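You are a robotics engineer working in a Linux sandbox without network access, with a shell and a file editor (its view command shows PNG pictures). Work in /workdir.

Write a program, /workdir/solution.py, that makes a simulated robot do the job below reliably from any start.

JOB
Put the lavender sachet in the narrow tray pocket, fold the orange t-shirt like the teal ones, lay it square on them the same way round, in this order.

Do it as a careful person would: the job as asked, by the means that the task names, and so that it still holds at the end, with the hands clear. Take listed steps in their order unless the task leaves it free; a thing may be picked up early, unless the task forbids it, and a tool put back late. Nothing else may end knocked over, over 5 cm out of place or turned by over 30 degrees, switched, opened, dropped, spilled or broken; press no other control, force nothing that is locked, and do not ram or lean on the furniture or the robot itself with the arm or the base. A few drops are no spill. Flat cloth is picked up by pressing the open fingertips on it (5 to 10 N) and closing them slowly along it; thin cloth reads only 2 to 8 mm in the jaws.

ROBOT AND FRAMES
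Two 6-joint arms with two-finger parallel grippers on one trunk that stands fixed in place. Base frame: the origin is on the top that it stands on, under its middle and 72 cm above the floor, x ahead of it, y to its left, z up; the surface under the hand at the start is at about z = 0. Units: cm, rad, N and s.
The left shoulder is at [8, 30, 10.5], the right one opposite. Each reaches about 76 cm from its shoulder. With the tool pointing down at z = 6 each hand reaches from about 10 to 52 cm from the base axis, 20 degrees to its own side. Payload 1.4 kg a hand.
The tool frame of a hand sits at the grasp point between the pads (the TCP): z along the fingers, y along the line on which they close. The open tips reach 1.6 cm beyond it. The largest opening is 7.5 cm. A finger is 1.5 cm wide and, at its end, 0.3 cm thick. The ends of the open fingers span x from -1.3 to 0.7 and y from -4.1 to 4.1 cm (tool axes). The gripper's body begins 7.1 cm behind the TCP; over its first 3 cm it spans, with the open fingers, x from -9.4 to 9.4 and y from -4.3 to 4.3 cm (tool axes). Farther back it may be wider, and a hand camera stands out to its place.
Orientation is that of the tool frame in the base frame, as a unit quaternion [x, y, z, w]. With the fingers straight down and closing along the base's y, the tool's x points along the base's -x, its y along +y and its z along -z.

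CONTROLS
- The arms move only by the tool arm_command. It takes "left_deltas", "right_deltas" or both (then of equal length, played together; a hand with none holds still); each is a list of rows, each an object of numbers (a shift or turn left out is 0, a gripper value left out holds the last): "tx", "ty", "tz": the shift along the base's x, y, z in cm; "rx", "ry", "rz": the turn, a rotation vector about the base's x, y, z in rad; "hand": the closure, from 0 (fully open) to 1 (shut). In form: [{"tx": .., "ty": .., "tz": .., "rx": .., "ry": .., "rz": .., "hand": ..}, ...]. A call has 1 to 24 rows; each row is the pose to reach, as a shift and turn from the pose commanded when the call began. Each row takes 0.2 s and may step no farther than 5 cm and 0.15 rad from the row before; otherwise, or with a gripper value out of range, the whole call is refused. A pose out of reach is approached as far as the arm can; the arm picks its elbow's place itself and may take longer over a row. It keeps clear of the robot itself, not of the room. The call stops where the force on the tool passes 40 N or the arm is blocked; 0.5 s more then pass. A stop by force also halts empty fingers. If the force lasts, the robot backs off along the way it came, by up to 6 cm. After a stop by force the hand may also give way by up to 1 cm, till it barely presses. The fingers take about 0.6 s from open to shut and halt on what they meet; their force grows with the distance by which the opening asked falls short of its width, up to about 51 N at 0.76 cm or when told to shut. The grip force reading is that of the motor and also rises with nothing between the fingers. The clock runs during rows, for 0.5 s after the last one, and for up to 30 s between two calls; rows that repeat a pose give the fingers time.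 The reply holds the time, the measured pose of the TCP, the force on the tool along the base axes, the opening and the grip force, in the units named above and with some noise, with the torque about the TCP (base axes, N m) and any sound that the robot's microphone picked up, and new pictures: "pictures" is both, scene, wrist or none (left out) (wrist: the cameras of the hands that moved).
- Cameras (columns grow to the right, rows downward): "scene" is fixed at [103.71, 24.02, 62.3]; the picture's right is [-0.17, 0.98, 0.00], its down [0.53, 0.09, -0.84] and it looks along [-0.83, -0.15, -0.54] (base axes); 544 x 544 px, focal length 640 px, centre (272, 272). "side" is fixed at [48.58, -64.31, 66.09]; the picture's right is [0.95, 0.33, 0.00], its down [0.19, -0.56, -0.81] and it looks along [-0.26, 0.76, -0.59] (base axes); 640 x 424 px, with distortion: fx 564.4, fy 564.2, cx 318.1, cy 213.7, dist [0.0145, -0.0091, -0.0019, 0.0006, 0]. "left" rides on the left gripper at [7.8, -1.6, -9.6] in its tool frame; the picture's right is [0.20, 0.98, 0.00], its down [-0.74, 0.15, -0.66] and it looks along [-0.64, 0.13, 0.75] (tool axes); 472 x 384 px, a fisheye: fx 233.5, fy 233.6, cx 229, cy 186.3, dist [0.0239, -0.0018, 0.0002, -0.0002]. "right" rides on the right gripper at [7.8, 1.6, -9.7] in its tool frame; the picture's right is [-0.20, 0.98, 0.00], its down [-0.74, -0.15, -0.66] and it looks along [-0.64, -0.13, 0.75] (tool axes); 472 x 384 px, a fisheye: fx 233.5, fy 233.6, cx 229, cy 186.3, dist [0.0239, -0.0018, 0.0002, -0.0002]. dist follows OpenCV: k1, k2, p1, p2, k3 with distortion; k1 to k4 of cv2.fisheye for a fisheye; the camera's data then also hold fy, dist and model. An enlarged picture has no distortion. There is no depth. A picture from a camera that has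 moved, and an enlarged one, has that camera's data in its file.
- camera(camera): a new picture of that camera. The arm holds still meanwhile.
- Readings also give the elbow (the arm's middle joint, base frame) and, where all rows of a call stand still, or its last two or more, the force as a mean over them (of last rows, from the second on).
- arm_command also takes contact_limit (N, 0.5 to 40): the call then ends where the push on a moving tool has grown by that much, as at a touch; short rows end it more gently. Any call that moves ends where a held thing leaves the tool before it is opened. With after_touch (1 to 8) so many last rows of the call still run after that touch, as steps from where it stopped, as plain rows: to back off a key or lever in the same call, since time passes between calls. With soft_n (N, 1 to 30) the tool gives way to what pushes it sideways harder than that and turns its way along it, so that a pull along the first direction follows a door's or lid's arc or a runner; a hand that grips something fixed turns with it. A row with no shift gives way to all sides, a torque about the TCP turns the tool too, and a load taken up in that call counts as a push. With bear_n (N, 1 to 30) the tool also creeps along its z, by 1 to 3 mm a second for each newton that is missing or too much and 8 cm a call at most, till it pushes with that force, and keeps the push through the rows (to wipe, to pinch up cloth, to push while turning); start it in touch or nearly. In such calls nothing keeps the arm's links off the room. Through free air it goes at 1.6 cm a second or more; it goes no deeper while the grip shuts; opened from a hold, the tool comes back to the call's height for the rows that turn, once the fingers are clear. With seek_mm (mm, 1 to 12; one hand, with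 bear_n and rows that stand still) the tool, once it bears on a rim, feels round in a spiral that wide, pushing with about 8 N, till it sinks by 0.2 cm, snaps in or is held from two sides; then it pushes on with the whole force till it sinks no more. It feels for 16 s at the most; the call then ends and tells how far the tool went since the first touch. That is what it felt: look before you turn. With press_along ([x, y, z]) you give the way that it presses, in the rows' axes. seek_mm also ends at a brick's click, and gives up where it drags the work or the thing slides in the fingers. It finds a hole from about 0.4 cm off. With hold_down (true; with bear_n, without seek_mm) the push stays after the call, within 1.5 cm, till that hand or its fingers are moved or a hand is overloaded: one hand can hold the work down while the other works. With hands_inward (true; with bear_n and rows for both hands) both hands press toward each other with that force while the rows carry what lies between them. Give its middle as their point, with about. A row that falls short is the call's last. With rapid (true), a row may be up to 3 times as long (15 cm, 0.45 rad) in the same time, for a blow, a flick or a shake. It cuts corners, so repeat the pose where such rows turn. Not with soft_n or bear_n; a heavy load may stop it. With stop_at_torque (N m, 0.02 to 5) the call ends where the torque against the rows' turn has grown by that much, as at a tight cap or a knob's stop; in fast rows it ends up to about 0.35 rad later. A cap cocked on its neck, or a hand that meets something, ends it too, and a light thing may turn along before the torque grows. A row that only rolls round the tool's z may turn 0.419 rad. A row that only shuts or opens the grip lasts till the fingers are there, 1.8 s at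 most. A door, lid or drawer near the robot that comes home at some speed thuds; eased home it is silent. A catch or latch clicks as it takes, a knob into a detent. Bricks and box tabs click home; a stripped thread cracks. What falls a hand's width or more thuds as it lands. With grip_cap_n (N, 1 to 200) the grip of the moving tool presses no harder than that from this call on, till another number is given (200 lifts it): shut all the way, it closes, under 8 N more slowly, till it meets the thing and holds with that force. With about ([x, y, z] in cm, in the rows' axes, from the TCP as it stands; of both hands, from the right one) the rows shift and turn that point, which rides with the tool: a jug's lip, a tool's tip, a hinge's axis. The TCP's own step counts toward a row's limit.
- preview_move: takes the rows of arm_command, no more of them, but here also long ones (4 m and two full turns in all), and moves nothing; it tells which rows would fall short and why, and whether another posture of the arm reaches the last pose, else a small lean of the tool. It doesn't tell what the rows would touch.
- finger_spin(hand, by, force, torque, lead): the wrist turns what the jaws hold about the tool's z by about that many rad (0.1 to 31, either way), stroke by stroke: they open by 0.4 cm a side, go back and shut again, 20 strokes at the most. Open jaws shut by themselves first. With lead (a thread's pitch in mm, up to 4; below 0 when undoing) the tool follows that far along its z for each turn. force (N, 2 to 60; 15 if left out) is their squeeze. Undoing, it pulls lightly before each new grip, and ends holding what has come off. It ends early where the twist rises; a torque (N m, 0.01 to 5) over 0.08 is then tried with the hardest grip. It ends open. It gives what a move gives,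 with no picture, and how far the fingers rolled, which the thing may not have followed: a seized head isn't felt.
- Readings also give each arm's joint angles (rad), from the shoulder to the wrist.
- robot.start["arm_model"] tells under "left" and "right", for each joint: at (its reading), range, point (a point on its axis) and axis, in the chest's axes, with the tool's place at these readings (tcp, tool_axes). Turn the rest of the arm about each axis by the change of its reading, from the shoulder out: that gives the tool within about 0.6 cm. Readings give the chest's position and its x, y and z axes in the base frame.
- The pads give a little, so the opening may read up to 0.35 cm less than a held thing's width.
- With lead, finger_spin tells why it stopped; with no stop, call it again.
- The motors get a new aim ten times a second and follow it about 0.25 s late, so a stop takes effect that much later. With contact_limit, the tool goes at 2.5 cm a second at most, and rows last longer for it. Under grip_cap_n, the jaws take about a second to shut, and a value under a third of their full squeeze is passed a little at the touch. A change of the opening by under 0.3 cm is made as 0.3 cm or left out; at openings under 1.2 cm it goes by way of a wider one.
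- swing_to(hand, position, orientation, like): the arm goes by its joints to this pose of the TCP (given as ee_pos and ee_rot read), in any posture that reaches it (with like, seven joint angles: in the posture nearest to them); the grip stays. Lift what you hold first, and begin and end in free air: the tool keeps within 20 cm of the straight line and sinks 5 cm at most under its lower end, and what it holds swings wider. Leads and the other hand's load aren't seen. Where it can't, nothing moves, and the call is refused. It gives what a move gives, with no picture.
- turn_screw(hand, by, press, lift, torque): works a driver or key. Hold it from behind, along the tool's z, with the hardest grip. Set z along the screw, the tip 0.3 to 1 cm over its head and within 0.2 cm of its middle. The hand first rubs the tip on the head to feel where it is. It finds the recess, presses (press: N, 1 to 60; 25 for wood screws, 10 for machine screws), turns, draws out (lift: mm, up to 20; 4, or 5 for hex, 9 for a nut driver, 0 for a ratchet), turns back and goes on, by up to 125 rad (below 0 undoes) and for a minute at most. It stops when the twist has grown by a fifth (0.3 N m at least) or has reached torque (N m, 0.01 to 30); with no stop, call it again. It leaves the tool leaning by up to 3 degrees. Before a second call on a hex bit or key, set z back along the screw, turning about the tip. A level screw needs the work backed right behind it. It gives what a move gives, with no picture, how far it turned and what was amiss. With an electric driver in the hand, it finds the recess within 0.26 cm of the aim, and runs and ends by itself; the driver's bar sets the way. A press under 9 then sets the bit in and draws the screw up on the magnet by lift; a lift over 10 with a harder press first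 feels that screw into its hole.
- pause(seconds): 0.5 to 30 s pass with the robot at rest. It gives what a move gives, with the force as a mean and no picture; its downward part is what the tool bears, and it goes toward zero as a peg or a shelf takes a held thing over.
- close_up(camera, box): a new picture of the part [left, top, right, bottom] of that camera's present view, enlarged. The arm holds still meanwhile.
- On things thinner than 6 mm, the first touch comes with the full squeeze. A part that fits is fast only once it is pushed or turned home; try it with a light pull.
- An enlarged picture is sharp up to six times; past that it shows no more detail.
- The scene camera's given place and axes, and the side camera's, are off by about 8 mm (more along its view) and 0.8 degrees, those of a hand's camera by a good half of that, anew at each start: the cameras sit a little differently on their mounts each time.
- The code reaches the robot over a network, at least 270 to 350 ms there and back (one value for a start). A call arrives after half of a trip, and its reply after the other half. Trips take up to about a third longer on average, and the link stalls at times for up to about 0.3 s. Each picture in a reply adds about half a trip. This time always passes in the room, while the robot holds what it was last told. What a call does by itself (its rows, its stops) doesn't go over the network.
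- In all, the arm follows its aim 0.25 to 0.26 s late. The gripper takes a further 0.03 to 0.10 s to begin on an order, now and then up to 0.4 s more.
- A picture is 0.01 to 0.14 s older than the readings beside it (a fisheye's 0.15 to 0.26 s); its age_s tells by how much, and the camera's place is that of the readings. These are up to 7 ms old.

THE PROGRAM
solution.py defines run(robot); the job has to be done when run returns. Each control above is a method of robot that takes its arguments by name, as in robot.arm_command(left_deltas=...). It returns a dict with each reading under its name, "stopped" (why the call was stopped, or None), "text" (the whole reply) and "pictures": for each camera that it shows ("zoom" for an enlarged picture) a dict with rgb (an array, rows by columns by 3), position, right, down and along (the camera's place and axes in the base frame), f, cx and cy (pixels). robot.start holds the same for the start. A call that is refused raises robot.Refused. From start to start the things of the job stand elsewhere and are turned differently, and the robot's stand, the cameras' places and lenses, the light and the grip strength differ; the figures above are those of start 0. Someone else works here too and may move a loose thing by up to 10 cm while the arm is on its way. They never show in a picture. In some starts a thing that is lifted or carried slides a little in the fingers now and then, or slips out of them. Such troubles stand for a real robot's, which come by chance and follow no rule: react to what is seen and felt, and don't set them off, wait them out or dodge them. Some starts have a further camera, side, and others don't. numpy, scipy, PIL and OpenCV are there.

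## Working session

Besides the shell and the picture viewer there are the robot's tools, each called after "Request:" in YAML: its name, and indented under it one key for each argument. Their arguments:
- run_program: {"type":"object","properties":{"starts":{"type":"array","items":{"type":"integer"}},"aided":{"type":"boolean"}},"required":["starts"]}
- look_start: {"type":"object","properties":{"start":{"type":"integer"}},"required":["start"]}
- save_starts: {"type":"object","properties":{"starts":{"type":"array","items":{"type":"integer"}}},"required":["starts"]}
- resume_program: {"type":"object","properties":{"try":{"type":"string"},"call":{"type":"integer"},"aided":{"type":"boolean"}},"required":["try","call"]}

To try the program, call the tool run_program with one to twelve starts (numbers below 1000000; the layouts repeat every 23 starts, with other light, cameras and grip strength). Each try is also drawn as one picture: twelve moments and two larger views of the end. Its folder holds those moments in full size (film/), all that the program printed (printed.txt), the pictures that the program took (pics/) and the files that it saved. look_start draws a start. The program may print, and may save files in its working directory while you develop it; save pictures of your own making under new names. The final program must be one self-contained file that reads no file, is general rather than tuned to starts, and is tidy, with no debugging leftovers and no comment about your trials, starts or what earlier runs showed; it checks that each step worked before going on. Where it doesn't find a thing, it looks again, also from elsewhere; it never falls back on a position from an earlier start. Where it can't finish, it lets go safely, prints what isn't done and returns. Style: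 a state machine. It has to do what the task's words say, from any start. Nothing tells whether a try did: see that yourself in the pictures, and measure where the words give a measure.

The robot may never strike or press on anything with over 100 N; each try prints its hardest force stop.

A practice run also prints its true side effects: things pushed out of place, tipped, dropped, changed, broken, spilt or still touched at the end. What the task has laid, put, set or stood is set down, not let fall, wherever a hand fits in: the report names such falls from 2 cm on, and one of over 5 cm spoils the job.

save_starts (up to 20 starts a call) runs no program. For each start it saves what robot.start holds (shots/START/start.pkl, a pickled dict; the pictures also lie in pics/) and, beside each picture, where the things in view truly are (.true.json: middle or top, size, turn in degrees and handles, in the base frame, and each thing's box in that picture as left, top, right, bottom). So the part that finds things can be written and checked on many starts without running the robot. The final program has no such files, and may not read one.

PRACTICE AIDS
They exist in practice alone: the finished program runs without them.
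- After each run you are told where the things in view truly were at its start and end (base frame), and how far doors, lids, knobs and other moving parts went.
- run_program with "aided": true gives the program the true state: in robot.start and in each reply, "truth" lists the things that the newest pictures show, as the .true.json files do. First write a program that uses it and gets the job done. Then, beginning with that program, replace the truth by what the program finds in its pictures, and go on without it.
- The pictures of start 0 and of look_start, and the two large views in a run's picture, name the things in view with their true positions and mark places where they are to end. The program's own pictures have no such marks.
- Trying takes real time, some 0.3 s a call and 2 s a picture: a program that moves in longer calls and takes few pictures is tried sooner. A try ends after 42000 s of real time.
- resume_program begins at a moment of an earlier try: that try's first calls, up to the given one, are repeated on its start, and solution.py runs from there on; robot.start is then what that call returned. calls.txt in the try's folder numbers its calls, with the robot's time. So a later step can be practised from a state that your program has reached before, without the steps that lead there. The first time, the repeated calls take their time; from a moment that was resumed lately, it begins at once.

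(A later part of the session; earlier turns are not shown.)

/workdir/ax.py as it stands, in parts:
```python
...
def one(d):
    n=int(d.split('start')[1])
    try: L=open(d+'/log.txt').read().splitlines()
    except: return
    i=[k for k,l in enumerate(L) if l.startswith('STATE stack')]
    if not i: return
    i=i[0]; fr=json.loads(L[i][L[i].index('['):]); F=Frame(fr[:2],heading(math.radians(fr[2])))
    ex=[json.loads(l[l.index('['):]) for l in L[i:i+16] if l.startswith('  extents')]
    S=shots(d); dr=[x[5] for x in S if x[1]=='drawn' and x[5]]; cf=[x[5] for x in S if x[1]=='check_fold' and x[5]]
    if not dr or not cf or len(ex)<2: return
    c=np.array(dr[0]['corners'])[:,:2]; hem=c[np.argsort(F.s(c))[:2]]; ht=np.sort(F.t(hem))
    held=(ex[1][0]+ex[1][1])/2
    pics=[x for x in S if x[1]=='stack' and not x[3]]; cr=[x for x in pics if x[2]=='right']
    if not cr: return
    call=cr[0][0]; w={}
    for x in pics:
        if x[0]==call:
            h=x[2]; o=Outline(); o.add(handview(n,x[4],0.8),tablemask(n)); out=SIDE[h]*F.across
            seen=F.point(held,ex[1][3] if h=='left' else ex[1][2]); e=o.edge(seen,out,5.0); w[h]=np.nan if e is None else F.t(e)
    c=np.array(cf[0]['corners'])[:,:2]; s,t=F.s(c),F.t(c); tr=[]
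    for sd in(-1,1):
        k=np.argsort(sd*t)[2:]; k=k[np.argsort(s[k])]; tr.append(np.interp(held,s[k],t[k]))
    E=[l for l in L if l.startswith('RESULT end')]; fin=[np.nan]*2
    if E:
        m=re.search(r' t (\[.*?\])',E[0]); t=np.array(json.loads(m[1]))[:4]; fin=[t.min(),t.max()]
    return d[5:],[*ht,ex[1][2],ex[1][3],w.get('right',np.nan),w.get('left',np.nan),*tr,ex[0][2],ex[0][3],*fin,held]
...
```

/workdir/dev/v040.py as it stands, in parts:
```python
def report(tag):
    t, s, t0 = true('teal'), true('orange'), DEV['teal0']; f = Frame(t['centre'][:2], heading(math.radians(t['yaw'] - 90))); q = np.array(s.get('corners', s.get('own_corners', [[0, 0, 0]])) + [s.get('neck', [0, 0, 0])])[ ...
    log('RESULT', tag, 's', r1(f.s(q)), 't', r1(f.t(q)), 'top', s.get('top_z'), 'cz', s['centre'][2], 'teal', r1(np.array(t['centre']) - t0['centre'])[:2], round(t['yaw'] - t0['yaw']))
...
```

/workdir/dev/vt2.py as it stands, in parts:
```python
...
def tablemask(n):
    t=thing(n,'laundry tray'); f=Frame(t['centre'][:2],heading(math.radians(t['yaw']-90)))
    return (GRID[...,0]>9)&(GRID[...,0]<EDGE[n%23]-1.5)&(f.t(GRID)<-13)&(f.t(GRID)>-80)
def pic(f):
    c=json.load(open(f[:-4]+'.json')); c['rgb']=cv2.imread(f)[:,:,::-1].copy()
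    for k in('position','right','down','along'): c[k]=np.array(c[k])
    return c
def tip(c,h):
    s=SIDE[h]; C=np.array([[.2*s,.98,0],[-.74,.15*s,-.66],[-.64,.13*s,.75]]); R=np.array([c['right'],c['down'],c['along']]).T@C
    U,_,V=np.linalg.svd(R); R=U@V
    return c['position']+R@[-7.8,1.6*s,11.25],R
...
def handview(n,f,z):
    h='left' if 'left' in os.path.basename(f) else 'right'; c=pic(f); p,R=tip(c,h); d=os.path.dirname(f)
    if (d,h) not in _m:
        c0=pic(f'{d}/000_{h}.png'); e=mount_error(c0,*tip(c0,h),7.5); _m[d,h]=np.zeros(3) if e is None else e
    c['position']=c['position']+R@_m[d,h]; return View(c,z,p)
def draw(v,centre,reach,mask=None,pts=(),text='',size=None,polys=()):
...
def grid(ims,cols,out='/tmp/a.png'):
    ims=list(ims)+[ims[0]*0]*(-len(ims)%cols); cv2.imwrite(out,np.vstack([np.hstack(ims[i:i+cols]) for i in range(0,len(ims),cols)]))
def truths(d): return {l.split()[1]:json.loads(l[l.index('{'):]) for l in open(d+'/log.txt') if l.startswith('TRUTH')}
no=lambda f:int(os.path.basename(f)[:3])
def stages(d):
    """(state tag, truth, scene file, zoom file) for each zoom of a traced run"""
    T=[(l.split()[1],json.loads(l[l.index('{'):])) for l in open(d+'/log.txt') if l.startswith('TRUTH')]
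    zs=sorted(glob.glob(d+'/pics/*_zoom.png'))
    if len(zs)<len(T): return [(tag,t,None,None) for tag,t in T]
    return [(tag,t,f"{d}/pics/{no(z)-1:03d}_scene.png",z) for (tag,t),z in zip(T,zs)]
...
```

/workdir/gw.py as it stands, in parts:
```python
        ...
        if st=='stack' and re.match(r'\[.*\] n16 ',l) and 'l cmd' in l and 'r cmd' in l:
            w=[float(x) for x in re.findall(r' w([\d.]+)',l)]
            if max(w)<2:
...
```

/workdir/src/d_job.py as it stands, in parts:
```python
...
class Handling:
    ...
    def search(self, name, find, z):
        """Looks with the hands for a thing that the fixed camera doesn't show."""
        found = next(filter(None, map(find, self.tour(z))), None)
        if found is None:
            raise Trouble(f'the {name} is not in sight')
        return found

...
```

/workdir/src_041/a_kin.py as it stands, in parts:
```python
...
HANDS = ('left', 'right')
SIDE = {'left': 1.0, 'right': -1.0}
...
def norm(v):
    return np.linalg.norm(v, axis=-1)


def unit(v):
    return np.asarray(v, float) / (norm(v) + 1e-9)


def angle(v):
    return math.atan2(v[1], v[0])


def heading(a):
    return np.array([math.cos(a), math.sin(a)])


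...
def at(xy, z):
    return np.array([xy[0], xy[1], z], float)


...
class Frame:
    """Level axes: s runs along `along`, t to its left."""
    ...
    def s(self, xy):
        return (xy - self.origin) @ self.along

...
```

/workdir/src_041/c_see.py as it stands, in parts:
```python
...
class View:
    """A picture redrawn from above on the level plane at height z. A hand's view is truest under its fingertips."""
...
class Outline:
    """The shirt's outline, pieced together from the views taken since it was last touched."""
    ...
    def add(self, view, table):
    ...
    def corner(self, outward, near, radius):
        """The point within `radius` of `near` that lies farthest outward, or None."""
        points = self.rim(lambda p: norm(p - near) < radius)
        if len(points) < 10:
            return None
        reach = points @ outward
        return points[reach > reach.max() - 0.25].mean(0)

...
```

View /tmp/a.png

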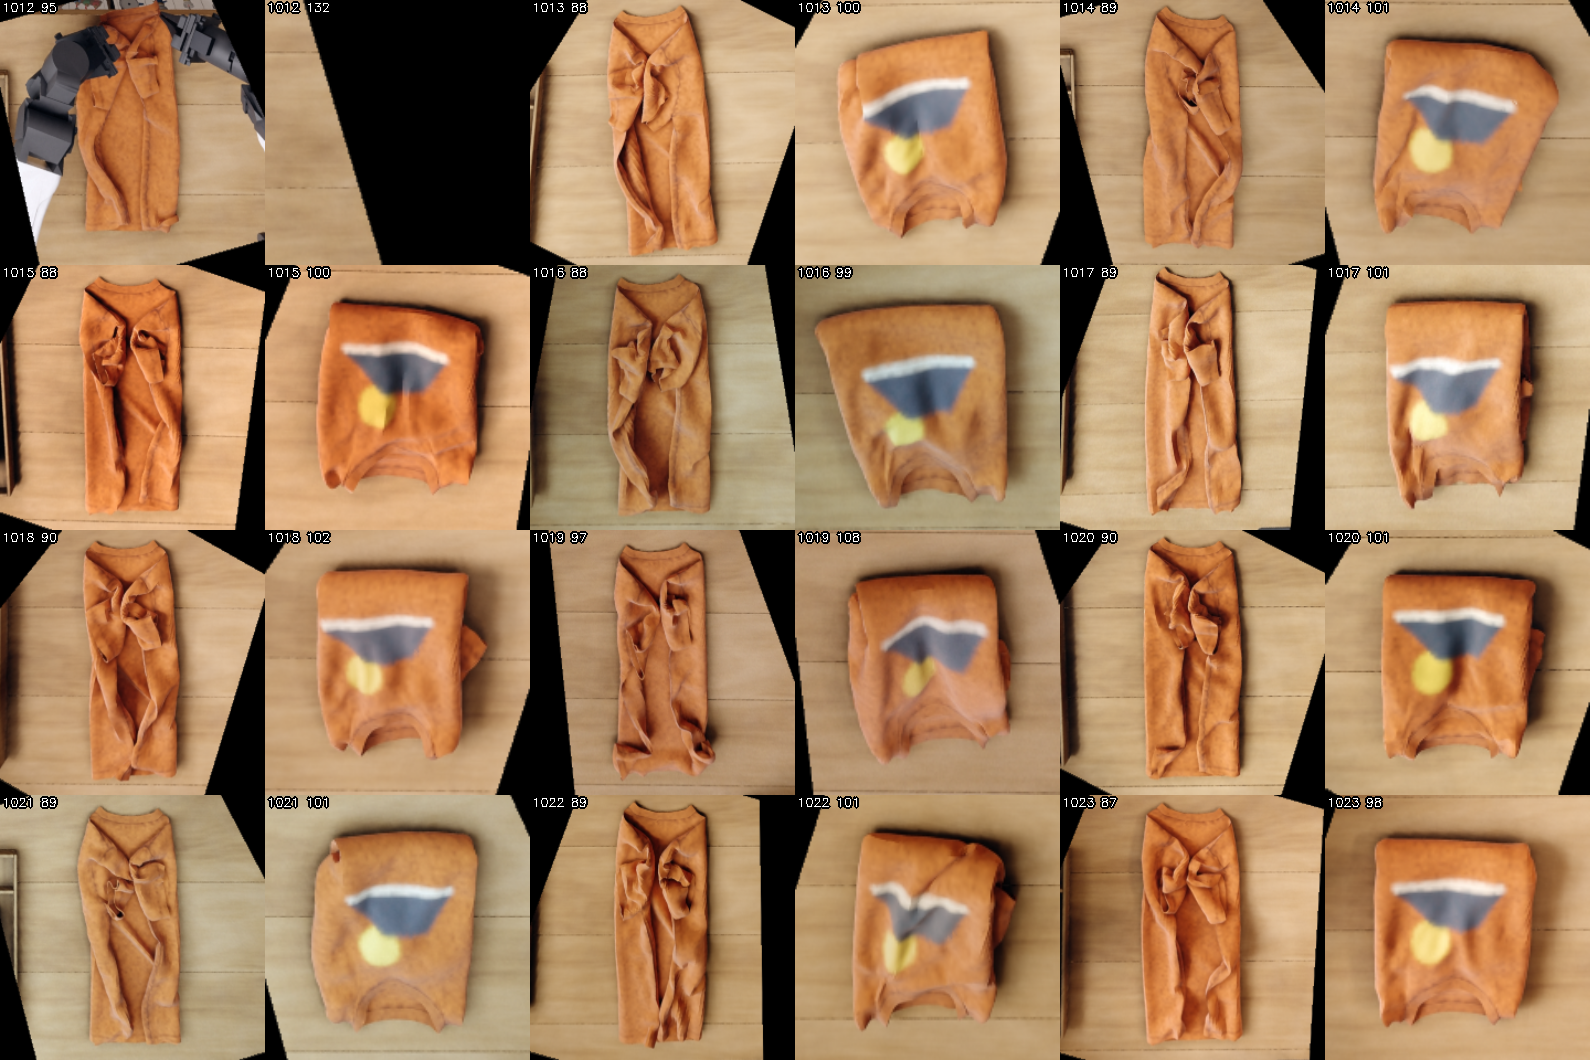

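```bash
cd /workdir; cat > hg.py <<'E'
"""hg.py run starts: the hem-part grips: wrist view from above, and the zoom after it"""
exec(open('/workdir/dev/vt2.py').read())
run=sys.argv[1]; ims=[]; C=200
for n in map(int,sys.argv[2:]):
    d=f'runs/{run}_start{n}'; fs=sorted(glob.glob(d+'/pics/*.png'),key=no); nos=[no(f) for f in fs]
    for h in HANDS:
        for f in fs:
            if f.endswith(h+'.png') and nos.count(no(f))==1 and no(f)>45:
                p,R=tip(pic(f),h)
                if p[0]<30 and 3.5<p[2]<7:
                    v=handview(n,f,.2); o=Outline(); o.add(v,tablemask(n)); c=o.corner(unit(np.array([-1.2,SIDE[h]])),p[:2],14)
                    print(n,h,no(f),'tip',np.round(p,1),'corner',None if c is None else np.round(c,1),'ahead',None if c is None else round(p[0]-c[0],1),'yaw',round(math.degrees(angle(-R[:,0]))),'z',np.round(R[:,2],2))
                    z=[g for g in fs if 'zoom' in g and no(g)>no(f)+2][0]
                    ims+=[draw(v,p[:2],12,pts=[(p,(0,0,255)),(c,(0,255,0))],size=C,text=f'{n} {h}'),draw(View(pic(z),.8),p[:2]-[0,4*SIDE[h]],12,size=C)]; break
grid(ims,8)
E
OMP_NUM_THREADS=1 python hg.py 041 $(seq 1012 1023)
```

```text
1012 left 56 tip [21.1 10.3  5.3] corner [14.3 10.9] ahead 6.8 yaw 1 z [ 0.01 -0.   -1.  ]
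1012 right 74 tip [ 21.8 -19.7   5.2] corner [ 14.6 -19.3] ahead 7.2 yaw 1 z [ 0.01  0.   -1.  ]
1013 left 56 tip [19.8 16.2  5.1] corner [14.7 14.7] ahead 5.1 yaw 3 z [ 0.01 -0.   -1.  ]
1013 right 72 tip [ 21.5 -13.5   5. ] corner [ 14.3 -12.9] ahead 7.2 yaw 3 z [ 0.01  0.   -1.  ]
1014 left 56 tip [22.8  3.2  5.1] corner [17.8  0.9] ahead 5.1 yaw 0 z [ 0.01 -0.01 -1.  ]
1014 right 74 tip [ 22.4 -26.6   5. ] corner [ 16.6 -26.2] ahead 5.8 yaw -7 z [ 0.01 -0.01 -1.  ]
1015 left 55 tip [22.  11.3  5.2] corner [15.3 10.5] ahead 6.7 yaw 0 z [ 0.01 -0.   -1.  ]
1015 right 73 tip [ 22.4 -18.2   4.8] corner [ 15.2 -17.2] ahead 7.2 yaw 0 z [ 0.01  0.   -1.  ]
1016 left 55 tip [21.9 10.8  5.3] corner [15.2 12. ] ahead 6.7 yaw 0 z [ 0.01 -0.   -1.  ]
1016 right 73 tip [ 21.9 -19.2   4.9] corner [ 15.5 -18.7] ahead 6.5 yaw 0 z [ 0.01  0.   -1.  ]
1017 left 56 tip [22.6  7.3  5.2] corner [14.4  8. ] ahead 8.2 yaw 0 z [ 0.01 -0.   -1.  ]
1017 right 74 tip [ 22.5 -21.    4.8] corner [ 14.5 -20.7] ahead 8.0 yaw 0 z [ 0. -0. -1.]
1018 left 57 tip [21.  11.3  5.3] corner [15.4 10.4] ahead 5.5 yaw 1 z [ 0.02 -0.01 -1.  ]
1018 right 75 tip [ 21.5 -18.9   5.2] corner [ 15.  -18.2] ahead 6.5 yaw 0 z [ 0.01  0.   -1.  ]
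1019 left 56 tip [23.7  3.   5.5] corner [15.8  2.8] ahead 7.9 yaw -1 z [ 0.01 -0.01 -1.  ]
1019 right 74 tip [ 22.8 -26.7   5.1] corner [ 16.5 -25.2] ahead 6.4 yaw -2 z [ 0.01 -0.   -1.  ]
1020 left 58 tip [22.1 11.   5.4] corner [15.3 10.4] ahead 6.8 yaw 0 z [ 0.01 -0.   -1.  ]
1020 right 74 tip [ 21.8 -19.5   4.8] corner [ 14.9 -18.7] ahead 6.9 yaw -1 z [ 0.01  0.   -1.  ]
1021 left 56 tip [23.2  1.5  5.4] corner [17.6  1.4] ahead 5.6 yaw 1 z [ 0.01 -0.01 -1.  ]
1021 right 74 tip [ 23.5 -27.5   5. ] corner [ 16.1 -28.1] ahead 7.4 yaw -6 z [ 0.01 -0.   -1.  ]
1022 left 56 tip [21.9  5.5  5.2] corner [15.5  4.4] ahead 6.4 yaw 0 z [ 0.01 -0.01 -1.  ]
1022 right 74 tip [ 21.4 -24.8   4.9] corner [ 14.7 -23.1] ahead 6.8 yaw -1 z [ 0.01  0.   -1.  ]
1023 left 55 tip [21.7 10.6  5.2] corner [14.5 10.7] ahead 7.3 yaw 1 z [ 0.01 -0.01 -1.  ]
1023 right 72 tip [ 22.1 -20.2   5.1] corner [ 15.6 -19.7] ahead 6.5 yaw 1 z [ 0.01 -0.   -1.  ]
```

View /tmp/a.png

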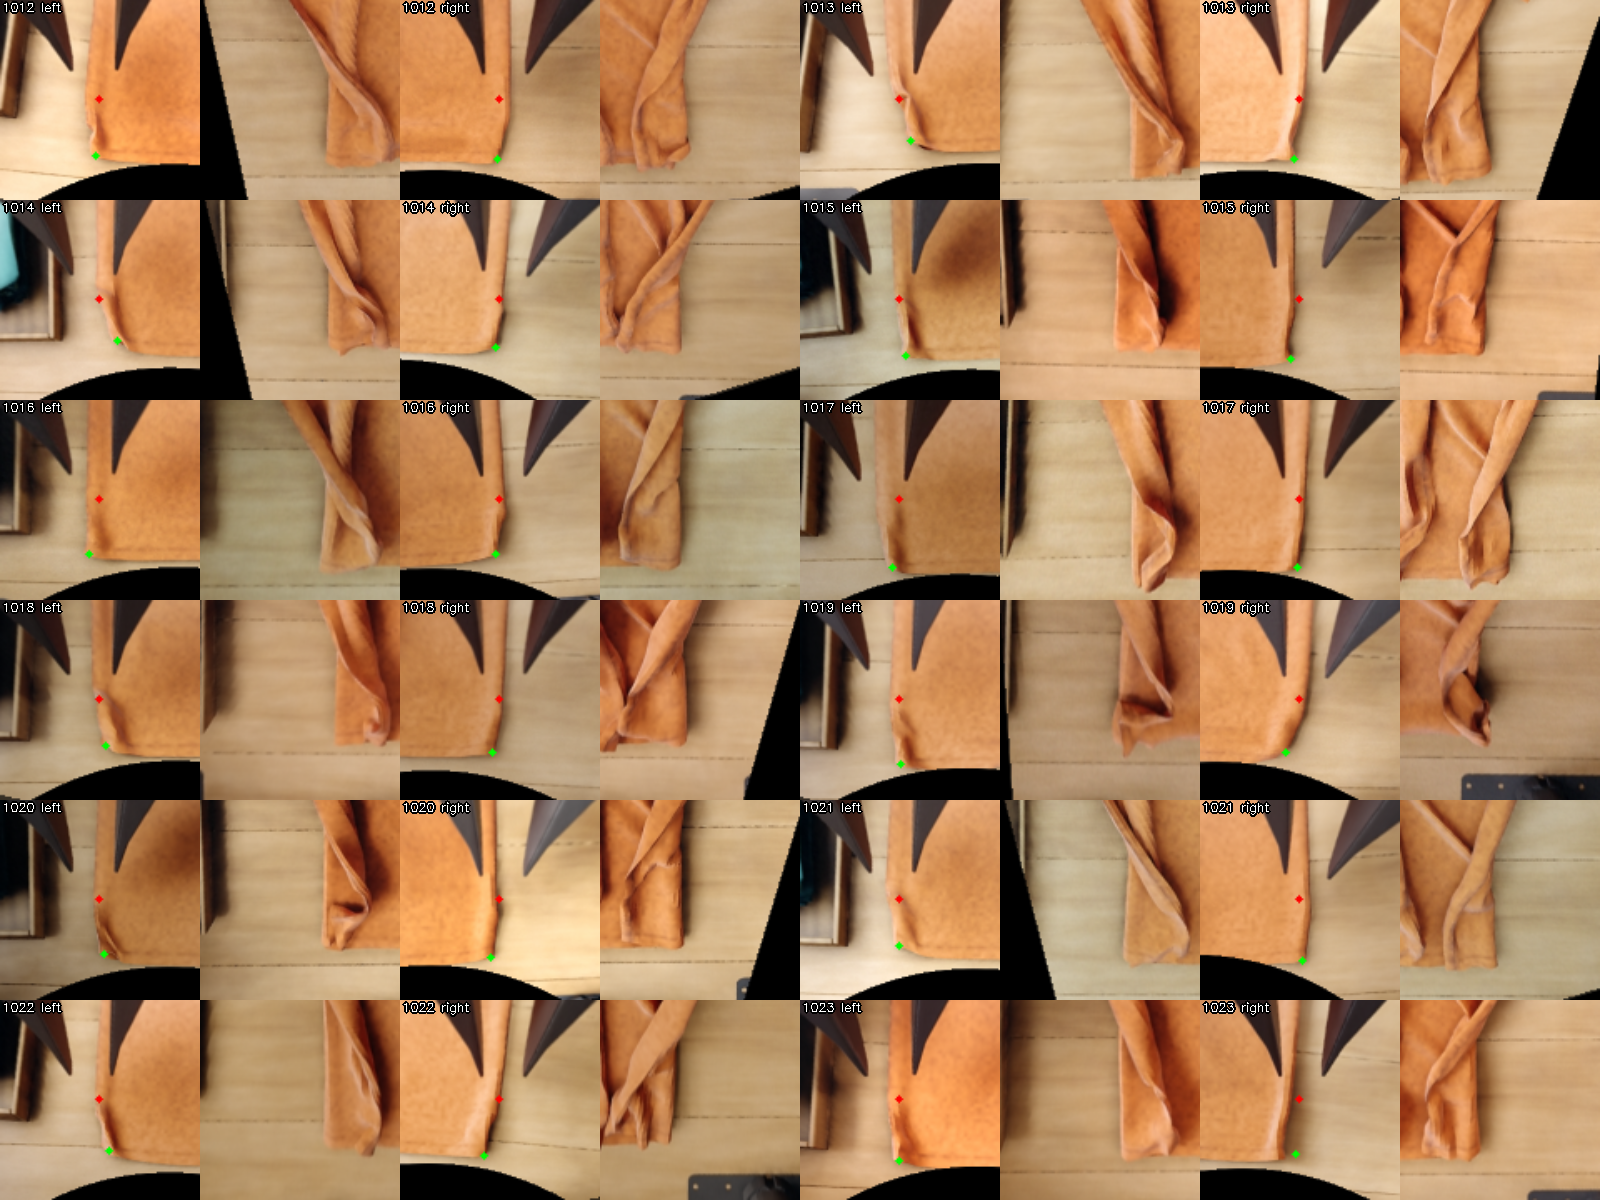

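```bash
cd /workdir; cat > tk.py <<'E'
exec(open('/workdir/dev/vt2.py').read())
rows=[]
for d in sorted(glob.glob('runs/037_*')+glob.glob('runs/038_*')+glob.glob('runs/040_*')):
    if not os.path.exists(d+'/log.txt'): continue
    L=open(d+'/log.txt').read().splitlines(); n=int(d.split('start')[1])
    try:
        i=max(k for k,l in enumerate(L) if l.startswith('STATE stack')); T=json.loads([l for l in L[:i] if l.startswith('TRUTH check_fold')][-1].split(' ',4)[4])
        fr=eval(L[i].split('frame')[1]); F=Frame(fr[:2],heading(math.radians(fr[2])))
        M=[l for l in L[i:] if l.startswith('[') and ' r cmd' in l and ' l cmd' in l]; g=[l for l in M if re.search(r'l cmd\[[^]]*, -0\.\d\]',l)][0]; k=M.index(g)
        at_=lambda l:[np.array(eval(x)) for x in re.findall(r'at(\[[^]]*\])',l)]; w=lambda l:[float(x) for x in re.findall(r' w([\d.]+)',l)]
        G=np.mean(at_(g),0); R=[l for l in L if l.startswith('RESULT')][0]; s=eval(R.split(' s ')[1].split(' t ')[0])
        ex=eval([l for l in L[i:] if 'extents' in l][0].split('extents')[1]); c=np.sort(F.s(np.array(T['corners'])[:,:2])); oc=F.s(np.array(T['own_corners'])[:2,:2])
        lay=at_(M[k+3]); span=norm(at_(M[k+2])[0]-at_(M[k+2])[1])
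        rows.append((round(s[4]-np.mean(sorted(s[:4])[:2]),1),f"{d[5:8]} {n} L{n%23:<2} {R.split()[1]:6} neck {s[4]:5} | grip-neck {F.s(G[:2])-F.s(np.array(T['neck'][:2])):.1f} neckz {T['neck'][2]} grip-hem {F.s(G[:2])-oc.mean():.1f} near {ex[0]} far {ex[1]} w {w(g)} span {span:.1f} layz {lay[0][2]} {lay[1][2]}"))
    except Exception as e: print(d,'skip',type(e).__name__)
for r in sorted(rows): print(*r)
E
OMP_NUM_THREADS=1 python tk.py; for s in src_017 src_021 src_025 src_028 src_030 src_032 src_035; do grep -h "PARTS = " $s/d_job.py | cut -c1-150; done
```

```text
runs/037_start452 skip IndexError
runs/040_start494 skip ValueError
-1.4 037 458 L21 end    neck  -9.1 | grip-neck 7.3 neckz 0.8 grip-hem 4.6 near -3.2 far 18.9 w [0.9, 0.7] span 10.0 layz 7.0 7.4
-1.3 038 462 L2  laid   neck -10.2 | grip-neck 9.0 neckz 0.2 grip-hem 3.5 near -4.7 far 17.7 w [0.85, 0.77] span 9.9 layz 7.2 7.4
-1.0 040 485 L2  patted neck -10.6 | grip-neck 8.6 neckz 0.2 grip-hem 3.1 near -4.7 far 19.2 w [0.88, 0.8] span 9.0 layz 6.9 7.3
-0.9 037 450 L13 end    neck -10.8 | grip-neck 8.8 neckz 0.2 grip-hem 4.1 near -4.5 far 17.9 w [0.74, 0.92] span 10.4 layz 7.3 8.5
-0.8 037 444 L7  end    neck -11.2 | grip-neck 8.6 neckz 0.2 grip-hem 2.8 near -3.2 far 19.1 w [0.9, 0.87] span 8.1 layz 7.2 7.5
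-0.8 037 456 L19 end    neck -10.3 | grip-neck 8.3 neckz 0.2 grip-hem 4.6 near -3.0 far 18.5 w [0.84, 0.84] span 8.5 layz 7.4 9.0
-0.6 037 446 L9  end    neck -10.5 | grip-neck 9.0 neckz 0.2 grip-hem 3.6 near -4.0 far 18.4 w [0.84, 0.76] span 10.1 layz 7.5 7.4
-0.6 038 482 L22 laid   neck  -9.5 | grip-neck 8.6 neckz 0.2 grip-hem 3.6 near -3.7 far 18.1 w [0.9, 0.84] span 10.5 layz 6.8 7.3
-0.5 037 454 L17 end    neck -10.4 | grip-neck 8.6 neckz 0.2 grip-hem 3.6 near -3.4 far 18.8 w [0.75, 0.82] span 9.0 layz 7.4 7.8
-0.5 038 466 L6  laid   neck -11.0 | grip-neck 8.0 neckz 0.2 grip-hem 3.6 near -3.3 far 18.3 w [0.87, 0.91] span 8.6 layz 7.2 7.4
-0.5 038 471 L11 laid   neck -10.1 | grip-neck 8.4 neckz 0.2 grip-hem 4.6 near -2.5 far 19.6 w [0.86, 0.79] span 9.3 layz 7.1 8.0
-0.5 040 491 L8  patted neck -10.4 | grip-neck 9.1 neckz 0.2 grip-hem 4.6 near -2.5 far 19.0 w [0.95, 0.75] span 10.2 layz 7.2 7.4
-0.4 037 442 L5  end    neck -10.4 | grip-neck 8.1 neckz 0.2 grip-hem 2.9 near -3.5 far 19.1 w [0.78, 0.74] span 10.1 layz 7.4 7.5
-0.4 038 468 L8  laid   neck  -9.6 | grip-neck 7.9 neckz 0.2 grip-hem 4.3 near -3.2 far 19.0 w [1.0, 0.85] span 9.4 layz 7.2 7.8
-0.4 038 474 L14 laid   neck -11.3 | grip-neck 8.5 neckz 0.2 grip-hem 2.2 near -4.7 far 18.6 w [0.83, 0.88] span 7.8 layz 7.3 7.6
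-0.3 037 453 L16 end    neck  -9.8 | grip-neck 7.2 neckz 0.2 grip-hem 2.7 near -3.5 far 18.8 w [0.82, 0.72] span 8.3 layz 7.2 7.8
-0.3 038 463 L3  laid   neck  -9.7 | grip-neck 7.3 neckz 0.7 grip-hem 6.1 near -1.9 far 18.9 w [0.84, 0.78] span 9.4 layz 7.2 8.0
-0.3 038 470 L10 laid   neck -10.6 | grip-neck 8.8 neckz 0.2 grip-hem 5.0 near -2.6 far 18.7 w [0.71, 0.84] span 9.0 layz 7.1 8.1
-0.3 040 486 L3  patted neck -10.4 | grip-neck 8.1 neckz 0.2 grip-hem 4.6 near -1.9 far 19.8 w [0.76, 0.92] span 9.6 layz 7.3 7.9
-0.3 040 488 L5  patted neck -10.5 | grip-neck 8.3 neckz 0.2 grip-hem 3.7 near -2.6 far 19.4 w [0.68, 0.9] span 9.4 layz 7.3 7.7
-0.2 037 455 L18 end    neck  -9.3 | grip-neck 8.0 neckz 0.2 grip-hem 2.7 near -3.7 far 18.1 w [0.84, 0.77] span 9.4 layz 7.2 7.7
-0.2 038 452 L15 laid   neck -10.0 | grip-neck 8.0 neckz 0.2 grip-hem 2.9 near -3.5 far 19.0 w [0.81, 0.87] span 5.8 layz 7.2 8.9
-0.2 040 489 L6  patted neck -11.0 | grip-neck 8.9 neckz 0.2 grip-hem 2.9 near -5.2 far 17.2 w [0.86, 0.8] span 7.7 layz 7.3 7.8
-0.1 038 472 L12 laid   neck -10.2 | grip-neck 8.3 neckz 0.2 grip-hem 5.2 near -2.3 far 19.2 w [0.78, 1.01] span 10.0 layz 7.4 8.2
-0.1 038 480 L20 laid   neck -10.0 | grip-neck 8.7 neckz 0.2 grip-hem 3.8 near -4.1 far 18.8 w [0.82, 0.63] span 9.5 layz 7.3 7.6
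0.1 040 484 L1  patted neck -12.1 | grip-neck 8.0 neckz 0.2 grip-hem 2.5 near -3.5 far 18.6 w [0.78, 1.04] span 8.1 layz 7.3 7.9
0.1 040 493 L10 patted neck -11.4 | grip-neck 8.3 neckz 0.2 grip-hem 3.3 near -3.0 far 18.7 w [0.92, 0.86] span 8.3 layz 7.3 8.2
0.2 040 492 L9  patted neck -10.4 | grip-neck 8.8 neckz 0.2 grip-hem 3.8 near -4.2 far 18.2 w [0.85, 0.88] span 9.3 layz 7.2 7.4
0.3 037 438 L1  end    neck -11.1 | grip-neck 6.9 neckz 1.1 grip-hem 3.3 near -3.8 far 17.9 w [0.88, 0.71] span 8.3 layz 7.4 8.0
0.4 037 437 L0  end    neck  -9.9 | grip-neck 8.1 neckz 0.2 grip-hem 4.0 near -4.1 far 18.1 w [0.7, 0.9] span 9.4 layz 7.4 7.4
1.0 040 490 L7  patted neck  -9.4 | grip-neck 8.6 neckz 0.2 grip-hem 3.3 near -2.5 far 19.5 w [0.78, 0.88] span 7.5 layz 7.4 7.6
1.3 038 464 L4  laid   neck  -8.6 | grip-neck 9.0 neckz 0.5 grip-hem 2.8 near -4.7 far 17.5 w [0.87, 0.88] span 9.9 layz 7.4 7.7
2.2 040 487 L4  patted neck  -8.6 | grip-neck 8.6 neckz 0.2 grip-hem 3.1 near -4.4 far 17.6 w [0.86, 0.9] span 8.9 layz 7.4 8.1
2.7 040 483 L0  patted neck  -7.9 | grip-neck 9.6 neckz 0.2 grip-hem 2.9 near -4.7 far 17.8 w [0.66, 0.84] span 9.8 layz 7.6 8.1
    PARTS = (Part((4, 7), 7, 15.0, 12.0, 8.2, 0.0, 2.5, 1.3), Part((27, 30, 33), 30, 18.7, 12.6, 8.8, 1.5, 2.8, 1.7))
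    PARTS = (Part((4, 7), 7, 15.0, 12.0, 8.2, 0.0, 2.5, 1.3), Part((27, 30, 33), 30, 18.7, 12.0, 8.4, 1.5, 2.8, 1.7))
    PARTS = (Part((4, 7), 7, 15.0, 12.0, 8.1, 0.0, 2.5, 1.3), Part((27, 30, 33), 30, 18.7, 12.0, 8.3, 1.1, 2.8, 1.7))
    PARTS = (Part((4, 7), 7, 15.0, 12.0, 8.25, -0.7, 2.5, 1.3), Part((27, 30, 33), 30, 18.7, 12.0, 8.15, 1.1, 2.8, 1.7))
    PARTS = (Part((4, 7), 7, 15.0, 12.0, 8.2, -0.7, 2.5, 2.3), Part((27, 30, 33), 30, 18.7, 12.0, 8.15, 1.1, 2.8, 2.3))
    PARTS = (Part((4, 7), 7, 15.0, 12.0, 8.2, -0.7, 2.5, 2.3), Part((27, 30, 33), 30, 18.7, 12.0, 8.15, 1.1, 2.8, 2.3))
    PARTS = (Part((4, 7), 6.5, 15.0, 12.0, 8.2, 0.55, -0.7, 2.5), Part((27, 30, 33), 30, 18.7, 12.0, 8.15, 0.0, 1.1, 2.8))
```

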